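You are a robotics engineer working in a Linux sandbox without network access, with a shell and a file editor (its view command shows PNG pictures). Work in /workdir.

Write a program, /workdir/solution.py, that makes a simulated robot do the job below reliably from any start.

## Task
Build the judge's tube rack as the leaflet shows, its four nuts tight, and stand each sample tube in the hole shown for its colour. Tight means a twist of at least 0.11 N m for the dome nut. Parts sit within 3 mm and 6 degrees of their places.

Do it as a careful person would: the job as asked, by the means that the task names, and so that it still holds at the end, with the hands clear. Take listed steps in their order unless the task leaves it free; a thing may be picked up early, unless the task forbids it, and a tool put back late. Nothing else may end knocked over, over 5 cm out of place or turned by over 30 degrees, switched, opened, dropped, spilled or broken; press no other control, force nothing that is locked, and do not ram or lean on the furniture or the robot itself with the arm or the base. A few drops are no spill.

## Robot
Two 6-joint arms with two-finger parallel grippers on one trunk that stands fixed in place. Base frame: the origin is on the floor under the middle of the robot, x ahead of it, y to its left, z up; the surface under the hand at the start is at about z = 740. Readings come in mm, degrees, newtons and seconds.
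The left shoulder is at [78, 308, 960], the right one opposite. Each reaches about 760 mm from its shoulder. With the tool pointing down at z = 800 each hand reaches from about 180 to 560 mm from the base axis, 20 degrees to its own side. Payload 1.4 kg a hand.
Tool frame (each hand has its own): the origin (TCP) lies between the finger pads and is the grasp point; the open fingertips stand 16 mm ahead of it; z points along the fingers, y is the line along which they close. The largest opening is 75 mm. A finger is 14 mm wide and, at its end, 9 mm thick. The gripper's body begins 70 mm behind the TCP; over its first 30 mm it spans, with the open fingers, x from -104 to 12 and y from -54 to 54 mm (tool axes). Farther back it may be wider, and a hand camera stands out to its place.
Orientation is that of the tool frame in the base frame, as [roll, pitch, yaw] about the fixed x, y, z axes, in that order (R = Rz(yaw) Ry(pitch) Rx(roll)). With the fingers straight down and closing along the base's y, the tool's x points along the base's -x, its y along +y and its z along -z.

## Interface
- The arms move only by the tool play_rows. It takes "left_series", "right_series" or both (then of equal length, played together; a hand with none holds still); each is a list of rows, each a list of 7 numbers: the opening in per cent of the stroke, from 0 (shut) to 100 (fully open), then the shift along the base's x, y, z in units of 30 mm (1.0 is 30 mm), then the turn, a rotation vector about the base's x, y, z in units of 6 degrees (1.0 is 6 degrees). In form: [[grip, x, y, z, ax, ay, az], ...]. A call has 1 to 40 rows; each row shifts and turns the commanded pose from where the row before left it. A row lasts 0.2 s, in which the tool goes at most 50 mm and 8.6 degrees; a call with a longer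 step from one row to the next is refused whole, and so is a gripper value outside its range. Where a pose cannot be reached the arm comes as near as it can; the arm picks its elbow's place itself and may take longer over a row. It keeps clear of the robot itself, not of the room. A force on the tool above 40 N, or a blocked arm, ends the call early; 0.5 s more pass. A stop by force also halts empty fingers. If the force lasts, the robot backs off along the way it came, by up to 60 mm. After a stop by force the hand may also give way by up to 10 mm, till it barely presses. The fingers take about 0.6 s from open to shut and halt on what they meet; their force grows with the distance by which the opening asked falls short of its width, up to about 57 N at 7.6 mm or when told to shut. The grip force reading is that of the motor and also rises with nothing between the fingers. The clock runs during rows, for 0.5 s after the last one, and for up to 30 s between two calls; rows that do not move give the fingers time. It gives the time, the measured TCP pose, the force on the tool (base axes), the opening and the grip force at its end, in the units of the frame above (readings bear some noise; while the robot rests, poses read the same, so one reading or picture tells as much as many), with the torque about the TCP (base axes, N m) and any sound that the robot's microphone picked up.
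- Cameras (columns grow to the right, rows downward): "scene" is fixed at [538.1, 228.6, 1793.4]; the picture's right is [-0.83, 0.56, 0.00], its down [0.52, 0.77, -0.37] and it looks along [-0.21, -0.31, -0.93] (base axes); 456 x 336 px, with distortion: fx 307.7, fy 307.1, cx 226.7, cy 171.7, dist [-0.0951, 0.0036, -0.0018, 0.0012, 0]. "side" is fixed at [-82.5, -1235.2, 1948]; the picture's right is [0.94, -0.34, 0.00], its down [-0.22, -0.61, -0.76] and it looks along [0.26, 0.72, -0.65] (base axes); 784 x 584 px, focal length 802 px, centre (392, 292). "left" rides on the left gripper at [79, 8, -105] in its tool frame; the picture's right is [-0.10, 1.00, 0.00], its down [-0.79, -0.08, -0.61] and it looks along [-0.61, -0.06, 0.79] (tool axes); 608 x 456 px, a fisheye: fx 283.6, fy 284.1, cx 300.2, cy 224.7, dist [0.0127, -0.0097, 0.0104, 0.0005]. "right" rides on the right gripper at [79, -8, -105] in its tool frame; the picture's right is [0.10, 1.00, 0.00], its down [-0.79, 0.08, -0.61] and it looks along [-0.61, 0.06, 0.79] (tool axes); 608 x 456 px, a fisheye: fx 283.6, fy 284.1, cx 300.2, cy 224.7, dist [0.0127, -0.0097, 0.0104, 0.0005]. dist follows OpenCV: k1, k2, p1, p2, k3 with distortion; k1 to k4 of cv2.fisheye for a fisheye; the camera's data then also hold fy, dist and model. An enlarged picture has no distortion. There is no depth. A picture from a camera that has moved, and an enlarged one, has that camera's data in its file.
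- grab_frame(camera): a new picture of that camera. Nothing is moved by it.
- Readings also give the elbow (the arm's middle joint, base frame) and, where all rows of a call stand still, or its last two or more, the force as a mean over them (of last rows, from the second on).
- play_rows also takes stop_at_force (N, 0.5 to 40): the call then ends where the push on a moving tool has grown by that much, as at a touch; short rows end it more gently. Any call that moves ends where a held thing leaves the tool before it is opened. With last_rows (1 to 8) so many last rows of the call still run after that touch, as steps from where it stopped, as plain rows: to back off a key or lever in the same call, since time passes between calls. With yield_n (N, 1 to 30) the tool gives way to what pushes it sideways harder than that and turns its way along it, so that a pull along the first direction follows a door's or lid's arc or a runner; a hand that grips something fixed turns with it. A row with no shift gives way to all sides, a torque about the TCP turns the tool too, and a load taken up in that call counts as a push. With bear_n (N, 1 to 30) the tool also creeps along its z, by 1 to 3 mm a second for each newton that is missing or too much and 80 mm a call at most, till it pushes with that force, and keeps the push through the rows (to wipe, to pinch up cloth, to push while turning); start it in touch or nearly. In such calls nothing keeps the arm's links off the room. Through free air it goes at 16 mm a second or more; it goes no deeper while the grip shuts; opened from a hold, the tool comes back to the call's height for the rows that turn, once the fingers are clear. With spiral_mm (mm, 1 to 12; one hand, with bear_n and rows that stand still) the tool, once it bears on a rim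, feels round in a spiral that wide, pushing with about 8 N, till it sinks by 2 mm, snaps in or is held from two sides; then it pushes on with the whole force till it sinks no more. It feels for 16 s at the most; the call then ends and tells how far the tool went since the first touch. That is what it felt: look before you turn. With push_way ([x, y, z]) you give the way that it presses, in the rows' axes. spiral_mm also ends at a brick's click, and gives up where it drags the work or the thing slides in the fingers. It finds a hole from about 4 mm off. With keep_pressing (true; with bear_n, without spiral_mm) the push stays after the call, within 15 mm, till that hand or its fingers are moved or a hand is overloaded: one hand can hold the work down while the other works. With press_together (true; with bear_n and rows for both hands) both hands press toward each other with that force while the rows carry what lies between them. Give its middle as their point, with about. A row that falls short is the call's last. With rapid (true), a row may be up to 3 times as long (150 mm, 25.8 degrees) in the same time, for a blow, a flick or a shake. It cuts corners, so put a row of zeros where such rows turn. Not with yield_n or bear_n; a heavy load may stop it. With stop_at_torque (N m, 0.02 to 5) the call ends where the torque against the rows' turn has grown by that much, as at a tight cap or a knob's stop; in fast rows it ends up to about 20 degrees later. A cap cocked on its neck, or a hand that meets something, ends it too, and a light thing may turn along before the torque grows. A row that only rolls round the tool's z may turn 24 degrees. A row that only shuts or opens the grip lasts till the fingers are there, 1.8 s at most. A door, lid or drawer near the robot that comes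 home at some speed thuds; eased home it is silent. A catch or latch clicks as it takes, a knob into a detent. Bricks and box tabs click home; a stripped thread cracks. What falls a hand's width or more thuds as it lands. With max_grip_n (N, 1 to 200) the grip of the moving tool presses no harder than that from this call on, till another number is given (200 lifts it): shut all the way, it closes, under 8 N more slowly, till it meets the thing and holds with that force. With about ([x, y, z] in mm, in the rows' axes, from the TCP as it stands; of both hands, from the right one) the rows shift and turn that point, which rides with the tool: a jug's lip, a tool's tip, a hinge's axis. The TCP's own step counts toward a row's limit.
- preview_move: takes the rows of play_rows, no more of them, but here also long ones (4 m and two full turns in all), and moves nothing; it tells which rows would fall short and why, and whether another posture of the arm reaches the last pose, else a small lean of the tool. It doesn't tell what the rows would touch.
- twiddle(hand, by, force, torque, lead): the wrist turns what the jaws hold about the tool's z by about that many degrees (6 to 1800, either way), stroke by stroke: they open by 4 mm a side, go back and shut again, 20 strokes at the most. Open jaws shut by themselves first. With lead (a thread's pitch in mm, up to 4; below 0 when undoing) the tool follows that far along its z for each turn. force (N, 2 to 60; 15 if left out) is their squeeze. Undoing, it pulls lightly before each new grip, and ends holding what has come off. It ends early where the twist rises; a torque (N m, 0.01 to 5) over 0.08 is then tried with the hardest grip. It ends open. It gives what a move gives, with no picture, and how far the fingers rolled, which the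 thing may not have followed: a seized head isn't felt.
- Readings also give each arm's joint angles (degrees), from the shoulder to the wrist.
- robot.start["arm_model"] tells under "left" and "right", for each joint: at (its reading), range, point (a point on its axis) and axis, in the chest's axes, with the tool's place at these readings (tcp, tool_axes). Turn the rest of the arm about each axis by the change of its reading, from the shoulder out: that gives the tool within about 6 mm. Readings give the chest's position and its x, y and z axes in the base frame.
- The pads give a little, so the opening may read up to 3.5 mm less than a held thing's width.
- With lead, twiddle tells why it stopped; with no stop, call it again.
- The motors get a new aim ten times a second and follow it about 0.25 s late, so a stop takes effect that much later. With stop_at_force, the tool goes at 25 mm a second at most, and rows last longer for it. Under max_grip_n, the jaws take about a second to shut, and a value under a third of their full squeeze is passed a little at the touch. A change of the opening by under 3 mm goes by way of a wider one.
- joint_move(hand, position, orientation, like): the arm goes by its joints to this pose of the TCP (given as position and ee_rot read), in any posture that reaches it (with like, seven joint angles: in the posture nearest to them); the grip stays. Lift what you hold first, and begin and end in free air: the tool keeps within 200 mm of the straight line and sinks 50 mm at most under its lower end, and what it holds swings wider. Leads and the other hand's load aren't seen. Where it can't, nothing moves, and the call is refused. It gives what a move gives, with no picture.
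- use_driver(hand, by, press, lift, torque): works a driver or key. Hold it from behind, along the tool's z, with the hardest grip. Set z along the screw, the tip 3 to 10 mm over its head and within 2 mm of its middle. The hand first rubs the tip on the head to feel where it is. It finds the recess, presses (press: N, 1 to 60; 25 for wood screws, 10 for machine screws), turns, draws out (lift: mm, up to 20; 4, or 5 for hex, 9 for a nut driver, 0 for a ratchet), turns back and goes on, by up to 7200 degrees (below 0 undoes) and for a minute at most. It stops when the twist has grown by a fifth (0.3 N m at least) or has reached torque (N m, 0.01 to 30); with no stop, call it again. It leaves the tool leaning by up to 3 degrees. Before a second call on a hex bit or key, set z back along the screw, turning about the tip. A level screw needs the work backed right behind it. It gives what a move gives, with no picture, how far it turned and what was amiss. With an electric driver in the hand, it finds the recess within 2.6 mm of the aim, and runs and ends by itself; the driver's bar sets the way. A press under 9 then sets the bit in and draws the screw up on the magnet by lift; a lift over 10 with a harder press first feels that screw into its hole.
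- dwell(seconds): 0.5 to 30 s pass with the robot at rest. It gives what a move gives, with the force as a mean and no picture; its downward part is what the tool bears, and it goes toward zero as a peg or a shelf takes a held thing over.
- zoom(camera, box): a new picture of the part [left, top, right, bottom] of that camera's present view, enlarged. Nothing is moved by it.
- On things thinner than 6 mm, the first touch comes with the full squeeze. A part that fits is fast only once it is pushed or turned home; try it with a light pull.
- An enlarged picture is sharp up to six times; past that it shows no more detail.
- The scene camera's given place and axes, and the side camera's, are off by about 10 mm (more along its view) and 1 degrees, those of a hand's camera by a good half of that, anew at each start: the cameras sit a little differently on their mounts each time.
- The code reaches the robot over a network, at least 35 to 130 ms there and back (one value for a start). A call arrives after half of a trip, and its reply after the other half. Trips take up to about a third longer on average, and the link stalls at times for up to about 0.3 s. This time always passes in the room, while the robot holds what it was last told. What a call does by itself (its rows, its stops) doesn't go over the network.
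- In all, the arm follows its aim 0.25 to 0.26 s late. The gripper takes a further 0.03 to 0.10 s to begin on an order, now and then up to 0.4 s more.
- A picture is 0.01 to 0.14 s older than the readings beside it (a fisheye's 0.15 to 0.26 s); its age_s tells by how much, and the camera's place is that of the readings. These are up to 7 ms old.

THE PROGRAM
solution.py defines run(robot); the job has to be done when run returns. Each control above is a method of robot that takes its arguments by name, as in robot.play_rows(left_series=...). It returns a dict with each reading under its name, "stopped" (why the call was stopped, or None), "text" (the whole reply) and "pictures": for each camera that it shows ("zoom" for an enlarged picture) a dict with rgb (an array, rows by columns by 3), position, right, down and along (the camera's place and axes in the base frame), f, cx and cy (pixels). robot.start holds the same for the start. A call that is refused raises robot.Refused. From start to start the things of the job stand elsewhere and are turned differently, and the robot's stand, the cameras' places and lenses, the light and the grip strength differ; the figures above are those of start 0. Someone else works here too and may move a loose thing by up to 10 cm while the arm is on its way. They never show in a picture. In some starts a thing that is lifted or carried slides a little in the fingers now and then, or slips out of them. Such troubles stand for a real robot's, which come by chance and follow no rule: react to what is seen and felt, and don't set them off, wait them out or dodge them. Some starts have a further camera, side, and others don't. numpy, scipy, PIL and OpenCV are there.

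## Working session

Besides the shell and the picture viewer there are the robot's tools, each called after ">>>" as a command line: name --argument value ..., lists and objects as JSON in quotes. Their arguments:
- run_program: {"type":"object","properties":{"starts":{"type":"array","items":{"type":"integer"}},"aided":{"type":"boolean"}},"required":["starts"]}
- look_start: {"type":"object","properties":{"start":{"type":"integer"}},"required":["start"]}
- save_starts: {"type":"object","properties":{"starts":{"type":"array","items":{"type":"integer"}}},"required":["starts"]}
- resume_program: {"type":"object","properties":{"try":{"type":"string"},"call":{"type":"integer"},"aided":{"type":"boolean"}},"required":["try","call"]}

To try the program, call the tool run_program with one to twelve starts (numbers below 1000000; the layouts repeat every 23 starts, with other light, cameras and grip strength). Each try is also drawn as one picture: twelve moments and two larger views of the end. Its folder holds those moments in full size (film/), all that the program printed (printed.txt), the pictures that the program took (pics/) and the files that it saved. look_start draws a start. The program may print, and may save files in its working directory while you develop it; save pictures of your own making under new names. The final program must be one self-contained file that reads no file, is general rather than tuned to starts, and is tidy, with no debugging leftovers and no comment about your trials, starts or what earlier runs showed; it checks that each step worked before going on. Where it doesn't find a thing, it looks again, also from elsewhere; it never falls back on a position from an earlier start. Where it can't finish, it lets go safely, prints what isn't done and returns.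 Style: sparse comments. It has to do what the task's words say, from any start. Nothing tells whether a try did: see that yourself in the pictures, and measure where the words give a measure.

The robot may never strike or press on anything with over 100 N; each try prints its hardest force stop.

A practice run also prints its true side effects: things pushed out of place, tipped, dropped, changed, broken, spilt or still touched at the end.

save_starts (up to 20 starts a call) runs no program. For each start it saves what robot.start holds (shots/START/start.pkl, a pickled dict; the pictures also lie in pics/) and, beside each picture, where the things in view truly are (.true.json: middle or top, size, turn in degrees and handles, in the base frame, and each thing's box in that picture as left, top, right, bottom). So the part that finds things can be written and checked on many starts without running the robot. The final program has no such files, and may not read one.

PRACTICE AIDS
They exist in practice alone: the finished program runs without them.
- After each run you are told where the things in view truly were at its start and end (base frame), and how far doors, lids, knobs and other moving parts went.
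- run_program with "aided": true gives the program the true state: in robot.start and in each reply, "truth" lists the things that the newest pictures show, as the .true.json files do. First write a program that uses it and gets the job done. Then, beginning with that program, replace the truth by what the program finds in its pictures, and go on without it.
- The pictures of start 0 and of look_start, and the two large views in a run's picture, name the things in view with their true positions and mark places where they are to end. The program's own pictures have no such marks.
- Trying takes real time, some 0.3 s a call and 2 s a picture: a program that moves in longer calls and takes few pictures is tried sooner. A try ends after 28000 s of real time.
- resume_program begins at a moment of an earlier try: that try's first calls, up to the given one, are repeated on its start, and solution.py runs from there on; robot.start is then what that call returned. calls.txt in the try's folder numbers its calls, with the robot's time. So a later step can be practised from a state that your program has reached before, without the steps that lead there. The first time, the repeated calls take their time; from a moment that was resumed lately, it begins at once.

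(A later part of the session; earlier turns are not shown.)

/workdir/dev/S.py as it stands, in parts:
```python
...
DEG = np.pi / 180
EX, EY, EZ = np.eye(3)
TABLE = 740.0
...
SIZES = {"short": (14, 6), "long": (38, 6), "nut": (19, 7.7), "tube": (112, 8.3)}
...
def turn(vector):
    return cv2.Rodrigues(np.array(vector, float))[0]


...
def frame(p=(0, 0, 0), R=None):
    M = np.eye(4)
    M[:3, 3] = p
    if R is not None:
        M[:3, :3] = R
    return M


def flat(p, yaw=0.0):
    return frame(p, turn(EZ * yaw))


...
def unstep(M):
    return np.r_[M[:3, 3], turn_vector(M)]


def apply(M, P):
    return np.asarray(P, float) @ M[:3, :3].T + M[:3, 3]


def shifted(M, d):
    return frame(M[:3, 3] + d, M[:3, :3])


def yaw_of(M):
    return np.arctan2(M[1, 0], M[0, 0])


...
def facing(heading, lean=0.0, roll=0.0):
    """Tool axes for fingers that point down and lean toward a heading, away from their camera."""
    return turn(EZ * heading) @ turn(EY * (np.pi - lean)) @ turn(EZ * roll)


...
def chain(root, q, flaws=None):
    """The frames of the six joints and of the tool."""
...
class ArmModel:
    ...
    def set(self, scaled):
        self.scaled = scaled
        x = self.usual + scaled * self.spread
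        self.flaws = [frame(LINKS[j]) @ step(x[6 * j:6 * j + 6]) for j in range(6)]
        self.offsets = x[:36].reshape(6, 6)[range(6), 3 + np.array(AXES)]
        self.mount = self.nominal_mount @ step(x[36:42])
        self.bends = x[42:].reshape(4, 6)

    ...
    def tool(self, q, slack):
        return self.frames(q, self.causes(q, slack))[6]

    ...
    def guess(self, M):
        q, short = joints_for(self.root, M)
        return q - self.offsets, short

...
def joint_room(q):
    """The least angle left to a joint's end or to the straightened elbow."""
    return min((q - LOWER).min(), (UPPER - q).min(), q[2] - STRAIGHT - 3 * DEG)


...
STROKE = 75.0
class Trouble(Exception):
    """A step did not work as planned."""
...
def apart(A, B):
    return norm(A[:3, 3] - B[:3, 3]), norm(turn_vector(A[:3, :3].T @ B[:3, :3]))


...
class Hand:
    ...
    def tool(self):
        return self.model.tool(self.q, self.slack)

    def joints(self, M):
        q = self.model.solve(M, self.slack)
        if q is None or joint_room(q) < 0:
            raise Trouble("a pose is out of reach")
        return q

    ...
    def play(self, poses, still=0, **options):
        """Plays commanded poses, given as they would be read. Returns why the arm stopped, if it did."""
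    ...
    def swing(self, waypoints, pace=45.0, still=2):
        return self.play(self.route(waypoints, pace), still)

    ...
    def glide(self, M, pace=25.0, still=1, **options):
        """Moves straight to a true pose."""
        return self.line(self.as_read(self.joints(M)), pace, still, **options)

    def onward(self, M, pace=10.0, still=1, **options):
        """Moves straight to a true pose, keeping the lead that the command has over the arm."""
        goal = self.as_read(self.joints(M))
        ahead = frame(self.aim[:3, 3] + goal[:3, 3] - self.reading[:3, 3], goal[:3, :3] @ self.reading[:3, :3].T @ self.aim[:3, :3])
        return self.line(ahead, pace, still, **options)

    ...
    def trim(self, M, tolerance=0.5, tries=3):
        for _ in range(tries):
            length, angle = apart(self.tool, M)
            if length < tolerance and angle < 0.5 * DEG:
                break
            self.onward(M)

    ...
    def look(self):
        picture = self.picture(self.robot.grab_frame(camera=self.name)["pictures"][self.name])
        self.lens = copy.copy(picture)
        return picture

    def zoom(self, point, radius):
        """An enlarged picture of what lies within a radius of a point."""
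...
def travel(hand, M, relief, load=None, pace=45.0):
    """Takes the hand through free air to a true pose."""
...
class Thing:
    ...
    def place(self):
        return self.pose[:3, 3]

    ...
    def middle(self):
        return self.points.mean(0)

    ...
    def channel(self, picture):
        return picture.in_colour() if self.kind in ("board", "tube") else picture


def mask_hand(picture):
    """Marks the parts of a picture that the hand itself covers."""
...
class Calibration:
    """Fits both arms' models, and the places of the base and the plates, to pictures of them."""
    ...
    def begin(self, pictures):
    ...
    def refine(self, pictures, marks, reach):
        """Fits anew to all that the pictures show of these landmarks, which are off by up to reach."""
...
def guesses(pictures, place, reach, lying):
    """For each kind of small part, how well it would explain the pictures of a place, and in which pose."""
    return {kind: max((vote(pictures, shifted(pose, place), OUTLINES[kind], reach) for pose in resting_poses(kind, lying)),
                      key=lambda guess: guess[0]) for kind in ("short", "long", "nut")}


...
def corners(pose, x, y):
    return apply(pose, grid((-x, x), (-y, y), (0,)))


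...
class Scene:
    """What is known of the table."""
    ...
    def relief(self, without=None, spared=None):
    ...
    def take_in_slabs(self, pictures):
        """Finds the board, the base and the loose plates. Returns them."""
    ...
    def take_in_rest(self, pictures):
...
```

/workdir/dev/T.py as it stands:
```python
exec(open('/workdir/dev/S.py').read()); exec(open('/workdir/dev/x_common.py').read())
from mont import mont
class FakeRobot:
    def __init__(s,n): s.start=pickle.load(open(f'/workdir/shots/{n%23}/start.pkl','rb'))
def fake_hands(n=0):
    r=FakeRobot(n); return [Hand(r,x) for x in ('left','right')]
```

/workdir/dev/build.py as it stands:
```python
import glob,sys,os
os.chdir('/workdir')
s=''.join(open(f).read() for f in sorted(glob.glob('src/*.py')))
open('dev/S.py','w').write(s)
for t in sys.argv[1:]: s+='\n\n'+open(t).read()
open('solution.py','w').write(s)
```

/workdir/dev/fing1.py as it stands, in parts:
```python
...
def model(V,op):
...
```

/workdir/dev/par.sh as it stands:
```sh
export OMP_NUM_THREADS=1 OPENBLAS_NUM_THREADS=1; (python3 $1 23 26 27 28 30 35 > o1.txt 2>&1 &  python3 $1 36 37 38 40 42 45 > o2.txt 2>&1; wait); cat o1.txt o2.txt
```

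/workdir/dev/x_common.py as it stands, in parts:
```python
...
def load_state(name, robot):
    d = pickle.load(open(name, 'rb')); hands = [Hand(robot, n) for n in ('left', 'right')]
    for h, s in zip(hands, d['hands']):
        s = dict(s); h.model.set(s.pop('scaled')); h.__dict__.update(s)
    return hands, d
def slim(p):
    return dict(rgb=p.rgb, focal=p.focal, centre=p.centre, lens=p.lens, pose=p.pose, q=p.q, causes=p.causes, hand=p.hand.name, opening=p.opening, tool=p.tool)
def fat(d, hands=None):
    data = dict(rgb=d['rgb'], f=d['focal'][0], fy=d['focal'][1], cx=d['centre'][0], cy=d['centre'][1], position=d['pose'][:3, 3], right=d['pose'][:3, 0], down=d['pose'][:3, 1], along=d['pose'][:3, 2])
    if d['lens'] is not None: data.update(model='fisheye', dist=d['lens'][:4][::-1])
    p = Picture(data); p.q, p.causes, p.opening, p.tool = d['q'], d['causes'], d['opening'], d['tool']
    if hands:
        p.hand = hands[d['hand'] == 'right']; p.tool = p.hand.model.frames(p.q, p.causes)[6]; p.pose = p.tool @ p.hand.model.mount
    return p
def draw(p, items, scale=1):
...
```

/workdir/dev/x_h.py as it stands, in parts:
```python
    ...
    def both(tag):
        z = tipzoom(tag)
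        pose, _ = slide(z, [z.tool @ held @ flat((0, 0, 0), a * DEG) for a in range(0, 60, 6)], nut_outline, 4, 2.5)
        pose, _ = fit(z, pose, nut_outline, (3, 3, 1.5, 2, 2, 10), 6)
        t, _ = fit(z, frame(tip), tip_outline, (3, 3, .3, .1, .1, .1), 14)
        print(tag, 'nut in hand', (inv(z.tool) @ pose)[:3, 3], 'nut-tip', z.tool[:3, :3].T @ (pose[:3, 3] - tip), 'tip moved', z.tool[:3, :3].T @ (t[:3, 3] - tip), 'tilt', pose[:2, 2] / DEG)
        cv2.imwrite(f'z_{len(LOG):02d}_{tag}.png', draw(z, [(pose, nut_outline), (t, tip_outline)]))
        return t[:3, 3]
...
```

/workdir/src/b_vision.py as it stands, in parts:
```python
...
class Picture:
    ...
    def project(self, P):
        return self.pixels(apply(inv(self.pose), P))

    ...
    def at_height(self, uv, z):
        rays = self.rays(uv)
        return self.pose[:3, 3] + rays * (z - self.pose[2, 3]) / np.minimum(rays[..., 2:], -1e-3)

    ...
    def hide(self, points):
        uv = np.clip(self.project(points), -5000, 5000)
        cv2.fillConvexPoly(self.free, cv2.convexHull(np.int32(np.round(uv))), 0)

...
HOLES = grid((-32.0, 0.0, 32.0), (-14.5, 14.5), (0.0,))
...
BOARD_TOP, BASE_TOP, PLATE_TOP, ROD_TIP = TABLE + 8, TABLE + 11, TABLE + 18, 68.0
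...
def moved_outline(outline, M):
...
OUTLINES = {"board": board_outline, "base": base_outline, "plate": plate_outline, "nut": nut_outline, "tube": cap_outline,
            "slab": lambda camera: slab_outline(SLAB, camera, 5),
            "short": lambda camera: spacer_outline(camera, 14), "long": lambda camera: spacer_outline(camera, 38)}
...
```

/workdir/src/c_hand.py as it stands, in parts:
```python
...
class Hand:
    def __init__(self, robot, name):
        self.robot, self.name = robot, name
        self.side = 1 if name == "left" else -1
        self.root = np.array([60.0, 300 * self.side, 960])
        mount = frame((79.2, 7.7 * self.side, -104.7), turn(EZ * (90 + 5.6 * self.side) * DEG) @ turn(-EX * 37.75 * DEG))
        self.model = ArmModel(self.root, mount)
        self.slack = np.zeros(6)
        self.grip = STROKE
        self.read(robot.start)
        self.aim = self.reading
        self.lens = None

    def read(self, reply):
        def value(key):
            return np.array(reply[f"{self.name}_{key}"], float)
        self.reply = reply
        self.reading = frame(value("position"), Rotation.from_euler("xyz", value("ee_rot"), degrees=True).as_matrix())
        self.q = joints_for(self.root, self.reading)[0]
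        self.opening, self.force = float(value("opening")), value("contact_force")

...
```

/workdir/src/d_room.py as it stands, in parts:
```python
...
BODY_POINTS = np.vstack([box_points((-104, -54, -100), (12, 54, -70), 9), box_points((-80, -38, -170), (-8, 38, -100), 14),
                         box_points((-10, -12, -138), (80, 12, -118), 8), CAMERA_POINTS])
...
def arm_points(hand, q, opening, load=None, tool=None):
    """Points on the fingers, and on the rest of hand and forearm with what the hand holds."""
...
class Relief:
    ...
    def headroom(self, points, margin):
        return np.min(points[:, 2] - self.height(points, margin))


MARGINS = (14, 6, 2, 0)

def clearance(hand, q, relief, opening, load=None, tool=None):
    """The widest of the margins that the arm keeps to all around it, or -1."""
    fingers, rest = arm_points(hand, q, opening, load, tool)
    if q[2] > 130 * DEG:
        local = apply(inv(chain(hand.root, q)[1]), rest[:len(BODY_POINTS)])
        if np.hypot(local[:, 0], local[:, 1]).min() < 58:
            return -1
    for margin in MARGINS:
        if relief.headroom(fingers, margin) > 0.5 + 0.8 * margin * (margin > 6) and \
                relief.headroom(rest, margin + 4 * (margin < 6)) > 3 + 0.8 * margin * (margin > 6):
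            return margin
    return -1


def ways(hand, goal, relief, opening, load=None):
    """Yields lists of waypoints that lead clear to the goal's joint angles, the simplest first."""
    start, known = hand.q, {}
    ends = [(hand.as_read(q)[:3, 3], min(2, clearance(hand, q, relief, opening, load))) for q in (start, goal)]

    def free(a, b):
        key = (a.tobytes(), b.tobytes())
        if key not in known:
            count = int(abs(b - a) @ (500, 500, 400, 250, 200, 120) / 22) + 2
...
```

View /workdir/dev/m.png

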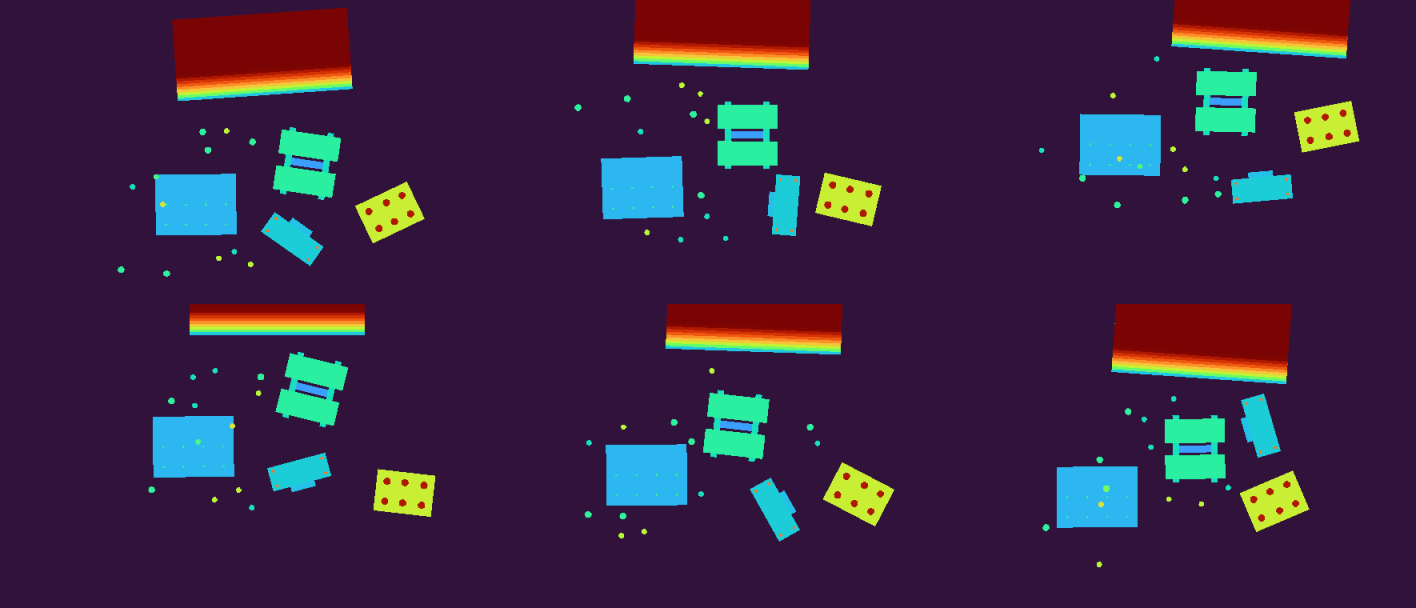

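```bash
cd /workdir && cat > src/h_plan.py <<'E'


# ---------------------------------------------------------------- choosing grasps

HALF_TURN = flat((0, 0, 0), np.pi)


class Hold:
    """A way of gripping a thing: the tool's pose in the thing's axes, and the thing's width between the fingers."""

    def __init__(self, point, axes, width, cost, force=25, pad=11, gaps=(18, 10)):
        self.tool = frame(point, axes) @ frame((0, 0, -pad))
        self.width, self.cost, self.force, self.gaps = width, cost, force, gaps


def pad_height(lean, pad=11):
    """How far the middle of the pads is above the fingers' lowest corner."""
    return (16 - pad) * np.cos(lean) + 6.7 * abs(np.sin(lean))


def holds(thing):
    if thing.kind == "base":
        return [Hold(rod + EZ * 50, facing(heading * DEG, lean * DEG), 5, lean / 60, 60, 6, (24,))
                for rod in RODS for heading in range(0, 360, 30) for lean in (20, 45)]
    if thing.kind == "plate":
        low = 7 if thing.place[2] > TABLE + 14 else 3.8
        edges = [Hold((x, 0, pad_height(lean * DEG) - low), facing(0, lean * DEG), 58, abs(lean) / 50 + abs(x) / 60, 40, gaps=(15,))
                 for x in (0, -20) for lean in (-15, 0, 15, 30, 45)]
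        return edges + [Hold((x, -14.5, 0), facing(90 * DEG, lean * DEG), 14, 2.5 + abs(lean - 40) / 30, 40,
                             16 + (6.7 * np.sin(lean * DEG) - min(low, 6)) / np.cos(lean * DEG), (13,))
                        for x in (-16, 16) for lean in (20, 35, 45, 52)]
    length, radius = SIZES[thing.kind]
    width = 2 * radius
    if thing.lying:
        along = {"short": 8, "long": 29, "nut": 6, "tube": 102}[thing.kind]
        return [Hold((-np.sign(lean) * (1 + pad_height((90 - abs(lean)) * DEG) - radius), 0, along), facing(0, lean * DEG), width, 1)
                for lean in (-50, -42, -35, 53, 60)]
    low = {"short": 3, "long": 24, "nut": 1.5, "tube": 99}[thing.kind]
    leans = (0, 12, 25, 36, 46, 55, -15, -28) + (62,) * (thing.kind in ("long", "tube"))
    return [Hold((0, 0, low + pad_height(lean * DEG, pad)), facing(0, lean * DEG), width, (lean / 45) ** 2 + (pad - 11), pad=pad)
            for lean in leans for pad in (11, 14)[:1 + (lean >= 55)]]


def alike(thing):
    """The poses that look the same as a thing's own."""
    if thing.kind == "base":
        return [thing.pose]
    if thing.kind == "plate":
        return [thing.pose, thing.pose @ HALF_TURN]
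    if thing.lying:
        spin = np.arctan2(thing.pose[2, 1], thing.pose[2, 0])
        ends = [np.eye(4), frame(EZ * SIZES[thing.kind][0], turn(EX * np.pi))][:1 + (thing.kind in ("short", "long"))]
        return [thing.pose @ flat((0, 0, 0), spin + half) @ end for half in (0, np.pi) for end in ends]
    spins = [a + off for a in range(0, 360, 60) for off in (-12, 0, 12)] if thing.kind == "nut" else range(0, 360, 10)
    return [thing.pose @ flat((0, 0, 0), a * DEG) for a in spins]


class Stance:
    """A thing's pose with a hand on it, what that costs, and how far above its seat the hand has to stop."""

    def __init__(self, cost=np.inf, pose=None, opening=None, drop=0):
        self.cost, self.pose, self.opening, self.drop = cost, pose, opening, drop


def posture_cost(hand, M):
    q, short = hand.model.guess(M)
    room = joint_room(q) / DEG
    if short > -0.5 or room < 1:
        return np.inf, q
    shunned = sum(cost for other, cost in hand.shunned if abs(other - q).max() < 14 * DEG)
    return (max(0, 22 - room) / 14) ** 2 + max(0, 1 + short / 25) + 0.2 * norm(q[4:]) + shunned, q


def best_stance(hand, tool, poses, relief, openings, drops=(0,), limit=np.inf):
    """The cheapest of a thing's poses for a hand whose tool has a given pose in the thing's axes."""
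    best = Stance(limit)
    for (cost, q), pose in sorted(((posture_cost(hand, pose @ tool), pose) for pose in poses), key=lambda option: option[0][0]):
        for drop, (k, opening) in itertools.product(drops, enumerate(openings)):
            extra = cost + drop / 25 + 0.8 * k
            if extra >= best.cost:
                continue
            margin = clearance(hand, q, relief, opening, tool=shifted(pose @ tool, EZ * drop), close=True)
            total = extra + {14: 0, 6: 0.3, 2: 1.2, 0: 3, -1: np.inf}[margin]
            if total < best.cost and posture_cost(hand, shifted(pose @ tool, EZ * 75))[0] < 50:
                best = Stance(total, pose, opening, drop)
    return best if best.pose is not None else Stance()


class Goal:
    """Where a thing is to go: its pose, in the rack's axes if it goes there."""

    def __init__(self, scene, thing, pose, on_rack=False, drops=(0,)):
        self.scene, self.kind, self.local, self.on_rack, self.drops = scene, thing.kind, pose, on_rack, drops
        self.relief = scene.relief(thing, pose[:3, 3] if on_rack else None)

    @property
    def pose(self):
        return self.scene.rack.pose @ self.local if self.on_rack else self.local

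    def stance(self, hand, hold, limit=np.inf):
        poses = alike(Thing("short" if self.kind == "nut" else self.kind, self.pose))
        return best_stance(hand, hold.tool, poses, self.relief, [hold.width + 7], self.drops, limit)


class Plan:
    def __init__(self, cost=np.inf, hand=None, hold=None, pick=None):
        self.cost, self.hand, self.hold, self.pick = cost, hand, hold, pick


def plan_move(hands, thing, relief, goal, limit=np.inf):
    """The best hand and grasp to take a thing to its goal in one move."""
    best, poses = Plan(limit), alike(thing)
    for hold, hand in itertools.product(sorted(holds(thing), key=lambda hold: hold.cost), hands):
        cost = hold.cost + 0.3 * hand.parked
        pick = best_stance(hand, hold.tool, poses, relief, [hold.width + gap for gap in hold.gaps], limit=best.cost - cost)
        if pick.pose is not None:
            cost += pick.cost + goal.stance(hand, hold, best.cost - cost - pick.cost).cost
            if cost < best.cost:
                best = Plan(cost, hand, hold, pick)
    return best if best.hand else Plan()
E
python3 - <<'E'
s=open('/workdir/src/d_room.py').read()
a=s.index("def clearance"); b=s.index("def ways")
s=s[:a]+'''def clearance(hand, q, relief, opening, load=None, tool=None, close=False):
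    """The widest of the margins that the arm keeps to all around it, or -1. At close work they count sideways only."""
    fingers, rest = arm_points(hand, q, opening, load, tool)
    if q[2] > 130 * DEG:
        local = apply(inv(chain(hand.root, q)[1]), rest[:len(BODY_POINTS)])
        if np.hypot(local[:, 0], local[:, 1]).min() < 58:
            return -1
    for margin in MARGINS:
        above = 0.8 * margin * (margin > 6 and not close)
        if relief.headroom(fingers, margin) > above and relief.headroom(rest, margin + 4 * (margin < 6)) > 3 + above:
            return margin
    return -1


'''+s[b:]
open('/workdir/src/d_room.py','w').write(s)
s=open('/workdir/src/c_hand.py').read()
s=s.replace("        self.lens = None\n","        self.lens, self.parked, self.shunned = None, False, []\n")
open('/workdir/src/c_hand.py','w').write(s)
E
python3 dev/build.py; cd dev
cat > t_plan.py <<'E'
from T import *
import sys
def scene(n):
    sc,scaled=pickle.load(open(f'scene{n}.pkl','rb')); hands=fake_hands()
    for h,s in zip(hands,scaled): h.model.set(s)
    return sc,hands
def lean(M): return np.degrees(np.arctan2(-M[2,0],-M[2,2]))
if __name__=='__main__':
  for n in map(int,sys.argv[1:]):
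    sc,hands=scene(n); t0=time.time(); out=[]
    for kind,z,drops in (('short',0,(0,15,30,45)),('plate',18,(0,)),('long',18,(0,15)),('plate',60,(0,)),('nut',60,(0,)),('tube',0,(1,6,12))):
        seats=[frame(EZ*z)] if kind=='plate' else [frame(c+EZ*z) for c in (HOLES if kind=='tube' else RODS)]
        row=kind+':'
        for seat in seats:
            ts=[t for t in sc.loose if t.kind==kind]
            if not ts: continue
            t=min(ts,key=lambda t:t.place[0])
            p=plan_move(hands,t,sc.relief(t),Goal(sc,t,seat,True,drops))
            row+=' %s%.0f/%.1f'%(p.hand.name[0],lean(p.hold.tool),p.cost) if p.hand else ' X(%.0f,%.0f)'%tuple(t.place[:2])
            sc.loose.remove(t); sc.rack.parts.append(Thing(kind,seat))
        out.append(row)
    print(n,sc.rack.place[:2].round(),'t%.0f'%(time.time()-t0),' '.join(out))
E
bash par.sh t_plan.py
```

```text
23 [321. -92.] t6 short: l12/0.5 l46/1.1 l0/0.1 plate: r0/0.5 long: r0/0.1 r0/0.2 l12/0.1 l25/0.5 plate: r15/0.7 nut: l-15/0.5 l12/0.4 l12/0.1 l25/0.6 tube: r12/0.4 r0/0.5 r0/0.1 r-15/0.9 r0/0.2 r12/0.9
26 [ 406. -146.] t8 short: r0/0.3 r0/0.5 r0/0.2 l25/1.3 plate: r30/1.0 long: r25/0.5 l36/1.3 l46/1.3 l46/1.9 plate: l52/4.4 nut: r12/0.2 l46/1.5 l36/0.7 l36/0.8 tube: r12/0.3 r12/0.7 r0/0.3 r25/0.9 r12/0.5 r12/0.6
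27 [ 446. -156.] t6 short: r0/0.6 r46/1.2 l25/1.4 X(772,107) plate: r35/4.0 long: r25/0.3 l46/1.1 l25/0.4 l36/0.8 plate: r52/4.2 nut: r36/0.7 r12/0.1 r0/0.3 l36/2.1 tube: r25/0.5 r25/0.7 r25/0.6 r36/1.5 r36/1.3 r36/1.3
28 [ 397. -127.] t7 short: l12/0.4 r0/0.0 l36/1.7 l36/1.3 plate: r15/0.6 long: r0/0.3 l25/0.4 l36/1.0 l55/1.9 plate: X(653,-228) nut: r0/0.0 l36/0.8 l46/1.1 tube: r12/0.3 r0/0.4 r0/0.2 r12/1.0 r0/0.3 r12/0.9
30 [ 637. -165.] t10 short: r36/1.0 X(411,334) r55/7.0 X(605,108) plate: r35/4.0 long: r36/0.7 X(482,414) r46/1.1 X(690,66) plate: r35/4.0 nut: r46/2.0 r46/1.6 r36/0.8 X(682,293) tube: r36/0.9 r46/1.4 r36/1.1 r46/1.8 r36/1.3 r36/1.4
35 [ 499. -109.] t8 short: r25/0.7 l25/1.8 l46/1.4 X(736,156) plate: r45/4.0 long: r25/0.3 r12/0.3 l46/1.1 r55/2.5 plate: r52/4.9 nut: l25/0.3 l36/0.9 X(736,-13) tube: r12/0.2 r25/0.8 r12/0.6 r25/1.2 r0/0.6 r12/0.9
36 [ 405. -118.] t5 short: r-15/0.9 r12/0.4 l25/1.4 plate: r45/2.1 long: l25/0.3 l25/0.3 l25/0.5 X(752,39) plate: l52/4.2 nut: l25/0.3 l25/0.3 l36/1.0 r25/0.6 tube: r12/0.3 r0/0.5 r0/0.1 r12/1.1 r12/0.2 r12/0.9
37 [ 587. -326.] t8 short: r46/1.7 X(314,180) X(398,320) r46/1.5 plate: r15/0.6 long: r0/0.3 r55/1.9 r46/1.2 r46/1.4 plate: r30/0.9 nut: r12/0.1 X(462,318) X(634,95) tube: r25/0.5 r25/0.8 r25/0.7 r25/1.3 r25/0.8 r36/1.5
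38 [ 468. -436.] t6 short: r25/1.3 r-15/0.7 X(657,108) r46/1.7 plate: r0/2.7 long: X(479,362) r62/2.5 r25/0.4 r55/1.5 plate: r35/4.1 nut: r36/0.7 X(660,282) r46/2.5 X(704,147) tube: r25/0.4 r12/0.6 r12/0.4 r12/0.9 r12/0.3 r25/1.1
40 [361. -61.] t8 short: l-15/0.4 l0/0.3 l36/1.0 l46/2.6 plate: r15/0.6 long: l-15/0.4 l12/0.2 l46/1.1 plate: r45/1.3 nut: l0/0.0 l12/0.1 r0/0.1 l25/0.6 tube: r0/0.2 r0/0.3 r0/0.4 r12/1.0 r12/0.5 r0/0.8
42 [ 347. -123.] t8 short: r-15/0.9 l36/1.5 l25/0.9 l25/0.9 plate: l30/1.6 long: r25/0.3 l25/0.6 l12/0.2 l25/0.6 plate: X(652,26) nut: r0/0.0 l25/0.6 l12/0.1 l12/0.3 tube: r0/0.2 r12/0.5 r12/0.3 r12/0.8 r12/0.4 r25/1.1
45 [ 615. -153.] t10 short: r46/2.7 r46/1.7 l46/1.5 X(682,65) plate: X(512,11) long: r46/1.1 r46/1.4 r12/0.4 r25/0.6 plate: X(602,11) nut: X(360,384) r46/2.7 X(529,250) X(650,179) tube: r36/0.7 r46/1.9 r36/0.7 r36/1.7 r25/0.5 r25/1.1
```

```bash
cd /workdir && cat > src/i_work.py <<'E'


# ---------------------------------------------------------------- looking round

VIEWS = {  # x, y, z, heading, lean, roll
    "left": [(340, 140, 950, 50, -15, 20), (270, 160, 960, -15, 25, -20), (250, -50, 925, 0, 25, -5),
             (470, -90, 955, 0, 35, -30), (530, 50, 930, 10, 30, 15), (460, 80, 985, -60, 25, 0),
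             (500, 180, 945, -35, 50, 30), (550, 70, 940, -60, 40, 35), (390, 320, 965, -90, -20, 25),
             (530, 440, 955, -30, 20, 15), (490, 430, 925, -45, 40, 5), (330, 460, 965, -65, 5, 15),
             (320, 460, 960, -35, 25, 30), (230, 460, 945, -20, 40, -5)],
    "right": [(470, -330, 935, 65, 35, 25), (360, -470, 950, 30, 50, -15), (440, -470, 930, 65, 15, -5),
              (470, -310, 930, 85, -20, -30), (420, -190, 940, 90, 25, -20), (510, -260, 940, 75, 40, -5),
              (510, -320, 1000, 55, 35, -35), (560, -140, 940, 65, 45, -30), (490, 40, 950, 25, 30, 30),
              (420, 40, 955, -10, 30, -35), (380, 30, 1020, 30, 25, 10), (360, 10, 935, 55, 45, 15),
              (260, 30, 945, -5, 30, -25), (270, -110, 935, 0, 30, 15)]}


class Lost(Trouble):
    """A thing is not where it was thought to be."""


def parking(hand):
    return frame((270, 470 * hand.side, 990), facing(hand.side * 30 * DEG))


def look_round(hand, offset):
    pictures = []
    for view in VIEWS[hand.name]:
        hand.swing([hand.joints(frame(view[:3] + offset, facing(*np.array(view[3:]) * DEG)))], still=3)
        pictures.append(hand.look())
    hand.swing([hand.joints(parking(hand))])
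    return pictures


def locate_resting(picture, pose, outline, reach):
    """Fits the outline of a thing that rests on level ground."""
    ground = frame(pose[:3, 3])
    score, moved = locate(picture, [ground], moved_outline(outline, inv(ground) @ pose), reach, (4, 4, 0.5, 0.1, 0.1, 15), ground)
    return score, moved @ inv(ground) @ pose


def examine_part(hand, part, scene):
    """Looks closely at a small part, to tell what it is and how it rests."""
    picture = mask_hand(hand.zoom(part.middle, 38))
    grounds = {scene.ground(point) for point in corners(frame(part.middle), 9, 9)}
    found = []
    for lying in (part.lying, not part.lying):
        for z in grounds:
            place = picture.at_height(picture.project(np.r_[part.middle[:2], scene.ground(part.middle)]), z)
            for kind, (_, pose) in guesses([picture], place, 8.75, lying).items():
                score, pose = locate_resting(picture, pose, OUTLINES[kind], 1)
                found.append((score + 0.06 * (kind != "short") - 0.05 * lying, kind, pose))
        score, kind, pose = max(found, key=lambda option: option[0])
        if score > 0.72:
            break
    if score < 0.55:
        raise Lost("a small part is not where it was")
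    part.kind, part.pose = kind, pose


def examine_slab(hand, slab, load=None):
    """Measures anew where the rack or a loose plate is."""
    picture = mask_hand(hand.look())
    if load is not None:
        picture.hide(apply(picture.tool, load))
    resting = flat((*slab.place[:2], BASE_TOP if slab.kind == "base" else slab.place[2]), yaw_of(slab.pose))
    for reach, spins in ((3, (0,)), (20, range(-12, 13, 4))):
        score, pose = locate(picture, [resting @ flat((0, 0, 0), a * DEG) for a in spins], slab.outline, reach,
                             (3 * reach, 3 * reach, 2, 0.6, 0.6, reach), resting)
        if score > (0.5 if slab.kind == "base" else 0.35):
            slab.pose = pose
            return
    raise Lost(f"the {slab.kind} is not where it was")


def examine_tube(hand, tube):
    picture = mask_hand(hand.zoom(apply(tube.pose, EZ * 105), 30))
    score, tube.pose = locate_resting(tube.channel(picture), tube.pose, tube.outline, 8)
    if score < 0.35:
        raise Lost("a tube is not where it was")


def examine_held(hand, thing, held):
    """Measures how a thing sits in the fingers. Returns its pose in the tool's axes."""
    pose = hand.tool @ held
    if thing.kind in ("plate", "base"):
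        picture, spread = mask_hand(hand.look()), (2, 2, 1.5, 2, 2, 1.5)
    else:
        length = SIZES[thing.kind][0]
        picture, spread = mask_hand(hand.zoom(apply(pose, EZ * length / 2), length / 2 + 12)), (1, 1, 1, 1.5, 1.5, 8)
    score, fitted = locate(picture, [pose], thing.outline, 2, spread, pose)
    return inv(hand.tool) @ fitted if score > 0.5 else held


# ---------------------------------------------------------------- picking and placing

def clear_above(hand, M, relief, opening, load=None, least=0):
    """The lowest pose above a given one that has room all round, or else the highest in reach."""
    found = M
    for height in range(10, 200, 10):
        cost, q = posture_cost(hand, shifted(M, EZ * height))
        if cost == np.inf:
            break
        found = shifted(M, EZ * height)
        if height >= least and clearance(hand, q, relief, opening, load, found) == MARGINS[0]:
            break
    return found


def short_of(hand, M):
    return hand.tool[2, 3] - M[2, 3]


class Worker:
    def __init__(self, robot):
        self.hands = [Hand(robot, name) for name in ("left", "right")]
        self.scene, self.calibration = Scene(), Calibration(self.hands)
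        self.surveys = 0
        self.hand = self.thing = self.held = None

    @property
    def load(self):
        return None if self.thing is None else apply(self.held, self.thing.body)

    def rise(self, hand, least=0):
        relief = self.scene.relief(self.thing)
        self.carry(hand.glide(clear_above(hand, hand.tool, relief, max(hand.grip, hand.opening), self.load, least)))

    def carry(self, stopped=None):
        """Checks that what the hand held is still in it."""
        if self.thing and self.hand.opening < self.gripped - 4:
            self.thing = None
            raise Lost("a part slipped out of the fingers")
        if stopped:
            raise Trouble("the arm was stopped")

    def park(self, hand):
        if not hand.parked:
            self.rise(hand)
            travel(hand, parking(hand), self.scene.relief())
            hand.parked = True

    def use(self, hand):
        for other in self.hands:
            if other is not hand:
                self.park(other)
        self.hand, hand.parked = hand, False

    def survey(self):
        """Looks over the table with both hands' cameras, from a little elsewhere each time."""
        for hand in self.hands:
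            if self.surveys:
                self.park(hand)
            hand.grip, hand.parked = STROKE, True
            hand.swing([hand.joints(parking(hand))])
        offset = turn(EZ * 2.4 * self.surveys) @ np.array([22, 0, 12]) * (self.surveys > 0)
        pictures = [picture for hand in self.hands for picture in look_round(hand, offset)]
        self.surveys += 1
        self.take_in(pictures)

    def take_in(self, pictures):
        if self.scene.rack:
            self.scene.take_in_slabs([mask_hand(picture) for picture in pictures])
        else:
            self.calibration.begin(pictures)
            self.calibration.refine(pictures, self.scene.take_in_slabs(pictures), 10)
        if self.scene.rack:
            self.scene.take_in_rest(pictures)

    def examine(self, hand, thing):
        if thing.kind in ("base", "plate"):
            examine_slab(hand, thing)
        elif thing.kind == "tube":
            examine_tube(hand, thing)
        else:
            examine_part(hand, thing, self.scene)

    def pick(self, thing, plan):
        """Picks a thing up. Returns False if a closer look calls for another plan."""
        hand, hold, relief = plan.hand, plan.hold, self.scene.relief()
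        self.use(hand)
        hand.grip = plan.pick.opening
        over = clear_above(hand, plan.pick.pose @ hold.tool, relief, hand.grip, least=60)
        travel(hand, over, relief)
        hand.play([], 1)
        before = copy.copy(thing)
        self.examine(hand, thing)
        if (thing.kind, thing.lying) != (before.kind, before.lying) or norm(thing.middle - before.middle) > 12:
            return False
        near = [pose for pose in alike(thing) if apart(pose, plan.pick.pose)[1] < 32 * DEG]
        stance = best_stance(hand, hold.tool, near, self.scene.relief(thing), [hand.grip])
        if stance.pose is None:
            return False
        grasp = stance.pose @ hold.tool
        self.carry(hand.glide(shifted(grasp, over[:3, 3] - (plan.pick.pose @ hold.tool)[:3, 3]), still=0))
        self.carry(hand.glide(shifted(grasp, EZ * 22)))
        hand.trim(shifted(grasp, EZ * 22), 1.0)
        self.carry(hand.onward(grasp, still=2))
        if short_of(hand, grasp) > 5:
            raise Trouble("the fingers met something on their way down")
        hand.trim(grasp, 0.7, 2)
        self.held = inv(hand.tool) @ stance.pose
        self.held[1, 3] = inv(hold.tool)[1, 3]
        hand.fingers(0, hold.force)
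        if not -3.8 < hand.opening - hold.width < 3:
            hand.fingers(stance.opening)
            raise Trouble(f"the fingers missed the {thing.kind}")
        self.thing, self.gripped = thing, hand.opening
        self.scene.loose = [other for other in self.scene.loose if other is not thing]
        self.rise(hand, 20)
        return True

    def let_go(self, opening):
        self.hand.fingers(opening)
        self.thing = None

    def hover(self, goal, hold, height):
        """Brings the held thing over its goal, measuring both. Returns the stance there."""
        hand = self.hand
        stance = goal.stance(hand, hold)
        if stance.pose is None:
            raise Trouble(f"the {goal.kind} cannot reach its place in this grip")
        spin = inv(goal.pose) @ stance.pose
        relief = self.scene.relief(self.thing)
        self.carry(travel(hand, clear_above(hand, shifted(stance.pose @ inv(self.held), EZ * height), relief, hand.opening, self.load),
                          relief, self.load))
        for _ in range(3):
            aim = shifted(goal.pose @ spin @ inv(self.held), EZ * height)
            self.carry(hand.glide(aim, still=2))
            hand.trim(aim, 1.0, 1)
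            hand.play([], 1)
            self.held = examine_held(hand, self.thing, self.held)
            if goal.on_rack:
                examine_slab(hand, self.scene.rack, self.load)
            length, angle = apart(hand.tool @ self.held, shifted(goal.pose @ spin, EZ * height))
            if length < 4 and angle < 4 * DEG:
                break
        stance.pose = goal.pose @ spin
        return stance

    def thread_on(self, goal, hold):
        """Lowers the held thing over a rod or into a hole of the rack, and lets go."""
        hand = self.hand
        entry = {"plate": ROD_TIP + 4, "tube": 60}.get(goal.kind, ROD_TIP) - goal.local[2, 3]
        for offset in ((0, 0), (0, 0), (2, 0), (-2, 0), (0, 2), (0, -2)):
            stance = self.hover(goal, hold, entry + 10)
            seat = stance.pose @ frame((*offset, 0)) @ inv(self.held)
            hand.trim(shifted(seat, EZ * (entry + 3)), 0.4)
            probe = shifted(seat, EZ * (entry - 9))
            self.carry(hand.onward(probe, 5, 2))
            if short_of(hand, probe) < 3:
                break
            self.carry(hand.glide(shifted(seat, EZ * (entry + 10))))
        else:
            raise Trouble(f"the {goal.kind} does not go in")
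        end = shifted(seat, EZ * (stance.drop + 1))
        self.carry(hand.onward(end, 10, 2))
        self.let_go(stance.opening)
        self.scene.rack.parts.append(Thing(goal.kind, goal.local))
        self.rise(hand, 30)
E
cat > dev/x_dev.py <<'E'
import sys, types, os, traceback
_mod = sys.modules.setdefault(__name__, types.ModuleType(__name__))
_out = open('log.txt', 'a'); _n = [0]; _now = [0.0]
def log(*a):
    print('%5.0f' % _now[0], *a, file=_out, flush=True)
def _who(k=2):
    f = sys._getframe(k); names = []
    while f and len(names) < 2:
        if not f.f_code.co_name.startswith(('_', '<', 'locate')): names.append(f.f_code.co_name)
        f = f.f_back
    return '.'.join(names[::-1])
_locate = locate
def locate(picture, poses, outline, reach, spread, expected=None):
    score, pose = _locate(picture, poses, outline, reach, spread, expected)
    ref = poses[0] if expected is None else expected; _n[0] += 1
    log(' fit%03d' % _n[0], _who(), 'pic%d' % getattr(picture, 'number', -1), '%.2f' % score, (unstep(inv(ref) @ pose) / (1, 1, 1, DEG, DEG, DEG)).round(1))
    os.makedirs('fits', exist_ok=True); cv2.imwrite('fits/%03d.jpg' % _n[0], draw(picture, [(pose, outline)]))
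    return score, pose
_picture = Hand.picture
def _pic(self, data):
    p = _picture(self, data); os.makedirs('shots', exist_ok=True); p.number = len(os.listdir('shots'))
    pickle.dump(slim(p) | dict(rgb=cv2.imencode('.png', p.rgb)[1]), open('shots/%d.pkl' % p.number, 'wb')); return p
Hand.picture = _pic
_read = Hand.read
def _rd(self, reply):
    _read(self, reply); _now[0] = reply['time']
    if hasattr(self, 'aim'):
        log('  ', self.name[0], _who(3), self.tool[:3, 3].round(1), 'lag', (self.reading[:3, 3] - getattr(self, '_goal', self.aim)[:3, 3]).round(1), 'F', self.force.round(0), 'Mz %.2f' % reply[self.name + '_moment'][2], 'op', self.opening, reply['stopped'] or '')
Hand.read = _rd
_rows = Hand.rows
def _rw(self, poses):
    self._goal = poses[-1]; return _rows(self, poses)
Hand.rows = _rw
class _P(pickle.Pickler):
    def persistent_id(self, o):
        if o is _robot[0]: return 'robot'
        if isinstance(o, type) and o.__module__ == __name__: return 'class ' + o.__name__
class _U(pickle.Unpickler):
    def persistent_load(self, k): return _robot[0] if k == 'robot' else globals()[k[6:]]
_robot = [None]
def checkpoint(job, name):
    job.calibration.sightings = []
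    for h in job.hands:
        h.reply = {k: v for k, v in h.reply.items() if k != 'pictures'}
        if h.lens is not None: h.lens.rgb = h.lens.free = None; h.lens.cache = {}
    _P(open(f'{name}.pkl', 'wb')).dump(job); log('CHECKPOINT', name, 'time', _now[0], 'cpu %.0f' % time.process_time())
def restore(robot, path):
    _robot[0] = robot; return _U(open(path, 'rb')).load()
def from_survey(robot, cls, n):
    _robot[0] = robot; job = cls(robot); hands, _ = load_state(f'/workdir/runs/019_start{n}/state.pkl', robot)
    for h, g in zip(job.hands, hands): h.__dict__.update({k: v for k, v in g.__dict__.items() if k in ('slack', 'grip', 'reading', 'q', 'aim', 'opening')}); h.parked = True
    pics = [fat(d, job.hands) for d in pickle.load(open(f'/workdir/runs/019_start{n}/log.pkl', 'rb'))]
    for h in job.hands: h.lens = copy.copy(next(p for p in pics if p.hand is h))
    job.surveys = 1; job.take_in(pics); return job
START = int(os.getcwd().split('start')[-1].split('_')[0]) if 'start' in os.getcwd() else 0
E
cat > dev/x_j.py <<'E'
def run(robot):
    job = from_survey(robot, Worker, START); sc = job.scene
    checkpoint(job, 'c0'); k = 0
    for kind, z, drops in (('short', 0, (0, 15, 30, 45)), ('plate', 18, (0,)), ('long', 18, (0, 15)), ('plate', 60, (0,))):
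        for seat in [frame(EZ * z)] if kind == 'plate' else [frame(c + EZ * z) for c in RODS]:
            while True:
                t = min([t for t in sc.loose if t.kind == kind] or [t for t in sc.loose if t.kind == 'nut'], key=lambda t: t.place[0] if t.kind == kind else t.score)
                t.kind = kind
                goal = Goal(sc, t, seat, True, drops); p = plan_move(job.hands, t, sc.relief(t), goal)
                log('PLAN', kind, t.place.round(), p.hand.name, p.cost)
                if job.pick(t, p): break
            job.thread_on(goal, p.hold)
            job.hand.play([], 1); examine_slab(job.hand, sc.rack)
            if kind != 'plate':
                pose = sc.rack.pose @ seat; z_ = mask_hand(job.hand.zoom(apply(pose, EZ * SIZES[kind][0] / 2), 30))
                locate(z_, [pose], OUTLINES[kind], 2, (1, 1, 1, .5, .5, 1), pose)
            k += 1; checkpoint(job, f'c{k}')
E
python3 dev/build.py dev/x_common.py dev/x_dev.py dev/x_j.py; tail -3 runs/019_start23/calls.txt
```

```text
58 90.9 s play_rows
59 91.0 s grab_frame
60 94.2 s play_rows
```

>>> resume_program --try "019_start23" --call 60

```text
start 23: the program crashed; ended at 140 s after 15 calls; force stops 0; side effects: none; picture: runs/020_start23/film.png
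truly, at the start (base frame, mm): rack base middle [318.0, -94.0, 779.0], turned 54.0 degrees; short spacer middle [239.0, 337.0, 747.0], turned -73.0 degrees; long spacer middle [251.0, 13.0, 759.0], turned -38.0 degrees; short spacer middle [445.0, 308.0, 747.0], turned -146.0 degrees; long spacer middle [265.0, 93.0, 759.0], turned 119.0 degrees; short spacer middle [469.0, 249.0, 755.0], turned 118.0 degrees; long spacer middle [401.0, 233.0, 767.0], turned -117.0 degrees; short spacer middle [281.0, 55.0, 747.0], turned -158.0 degrees; long spacer middle [582.0, 71.0, 759.0], turned -133.0 degrees; holed acrylic plate middle [454.0, -120.0, 756.0], turned -99.0 degrees; holed acrylic plate middle [543.0, -134.0, 756.0], turned -99.0 degrees; blue-capped sample tube middle [398.0, -323.0, 802.0], turned -65.0 degrees; blue-capped sample tube middle [372.0, -385.0, 802.0], turned -65.0 degrees; green-capped sample tube middle [334.0, -303.0, 802.0], turned -65.0 degrees; green-capped sample tube middle [417.0, -364.0, 802.0], turned -65.0 degrees; yellow-capped sample tube middle [380.0, -282.0, 802.0], turned -65.0 degrees
truly, at the end (base frame, mm): rack base middle [318.0, -94.0, 779.0], turned 54.0 degrees; short spacer middle [239.0, 337.0, 747.0], turned -73.0 degrees; long spacer middle [251.0, 13.0, 759.0], turned -38.0 degrees; short spacer middle [445.0, 308.0, 747.0], turned -146.0 degrees; long spacer middle [265.0, 93.0, 759.0], turned 119.0 degrees; short spacer middle [469.0, 249.0, 755.0], turned 118.0 degrees; long spacer middle [401.0, 233.0, 767.0], turned -117.0 degrees; short spacer middle [316.0, -61.0, 758.0], turned -155.0 degrees; long spacer middle [582.0, 71.0, 759.0], turned -133.0 degrees; holed acrylic plate middle [454.0, -120.0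, 756.0], turned -99.0 degrees; holed acrylic plate middle [543.0, -134.0, 756.0], turned -99.0 degrees; blue-capped sample tube middle [398.0, -323.0, 802.0], turned -65.0 degrees; blue-capped sample tube middle [372.0, -385.0, 802.0], turned -65.0 degrees; green-capped sample tube middle [334.0, -303.0, 802.0], turned -65.0 degrees; green-capped sample tube middle [417.0, -364.0, 802.0], turned -65.0 degrees; yellow-capped sample tube middle [380.0, -282.0, 802.0], turned -65.0 degrees
Traceback (most recent call last):
  File "solution.py", line 1913, in run
    job.thread_on(goal, p.hold)
    ~~~~~~~~~~~~~^^^^^^^^^^^^^^
  File "solution.py", line 1775, in thread_on
    stance = self.hover(goal, hold, entry + 10)
  File "solution.py", line 1754, in hover
    self.carry(travel(hand, clear_above(hand, shifted(stance.pose @ inv(self.held), EZ * height), relief, hand.opening, self.load),
               ~~~~~~^^^^^^^^^^^^^^^^^^^^^^^^^^^^^^^^^^^^^^^^^^^^^^^^^^^^^^^^^^^^^^^^^^^^^^^^^^^^^^^^^^^^^^^^^^^^^^^^^^^^^^^^^^^^^^
  File "solution.py", line 826, in travel
    raise Trouble("the arm was stopped on its way")
<run_path>.Trouble: the arm was stopped on its way
```

```bash
cd /workdir && cat runs/020_start23/log.txt | cut -c1-200; wc -l solution.py src/*.py | tail -12
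```

```text
   93 CHECKPOINT c0 time 93.4 cpu 27
   93 PLAN short [290.  53. 740.] left 0.7765788357556793
  123    l pick.travel [286.2  54.5 818.1] lag [-1.8 -0.2 -1.9] F [-2.  2.  0.] Mz -0.04 op 29.6 
  124    l run.pick [286.3  54.5 818.3] lag [-1.8 -0.2 -1.9] F [-0.  2. -0.] Mz 0.02 op 29.6 
  124  fit001 examine.examine_part pic0 0.83 [-0.4  0.4  0.4  0.  -0.   0. ]
  124  fit002 examine.examine_part pic0 0.25 [ 0.8  0.1 -0.   0.  -0.  -0. ]
  124  fit003 examine.examine_part pic0 0.43 [-0.9  1.  -0.1  0.   0.   3.5]
  125    l glide.line [287.9  55.7 818.2] lag [-1.  -0.8 -2.2] F [ 0. -2.  1.] Mz 0.02 op 29.6 
  127    l glide.line [286.7  55.1 782.1] lag [-2.2 -1.3 -0.3] F [-1.  0.  1.] Mz 0.00 op 29.6 
  128    l onward.line [288.8  57.4 780.4] lag [-2.3 -0.3 -2.3] F [ 1. -2. -1.] Mz -0.01 op 29.6 
  129    l onward.line [289.5  56.4 782.4] lag [-1.8 -0.4 -2.4] F [ 0. -0. -2.] Mz 0.03 op 29.6 
  131    l onward.line [289.9  56.3 763.9] lag [-0.8 -0.5  1.1] F [0. 0. 0.] Mz 0.00 op 29.6 
  132    l onward.line [289.   56.4 760.2] lag [-0.7 -0.6  0.8] F [-0. -0.  5.] Mz -0.01 op 29.6 
  133    l onward.line [289.6  56.9 760.2] lag [ 0.  -0.1  0.6] F [-0.  1.  4.] Mz -0.01 op 29.6 
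  135    l pick.fingers [289.4  56.7 760. ] lag [-0.6 -0.6  0.4] F [ 0. -2.  5.] Mz -0.01 op 10.4 
  136    l glide.line [290.1  56.  778.6] lag [ 0.8 -0.8 -1.5] F [-0. -1. -1.] Mz 0.00 op 10.4 
  140    l hover.travel [ 304.8 -146.3  901.4] lag [ 6.7  6.5 41.8] F [ 3. -6. -0.] Mz 0.03 op 0.2 stopped in row 14 (left hand): the held thing left the tool; the commanded pose is now the measured o
  1918 solution.py
   204 src/a_geom.py
   339 src/b_vision.py
   154 src/c_hand.py
   133 src/d_room.py
   216 src/e_calib.py
   212 src/f_find.py
   151 src/g_scene.py
   120 src/h_plan.py
   260 src/i_work.py
  3707 total
```

```bash
cd /workdir && cat runs/020_start23/calls.txt | tail -4; ls runs/020_start23 runs/020_start23/film; cat runs/020_start23/printed.txt | head -5
```

```text
72 134.7 s play_rows
73 136.1 s play_rows
74 136.6 s preview_move
75 139.9 s play_rows
runs/020_start23:
c0.pkl
calls.txt
film
film.png
fits
log.txt
pics
printed.txt
shots
solution.py

runs/020_start23/film:
00_0s.png
01_14s.png
02_25s.png
03_31s.png
04_43s.png
05_55s.png
06_67s.png
07_79s.png
08_93s.png
09_119s.png
10_133s.png
11_140s.png
Traceback (most recent call last):
```

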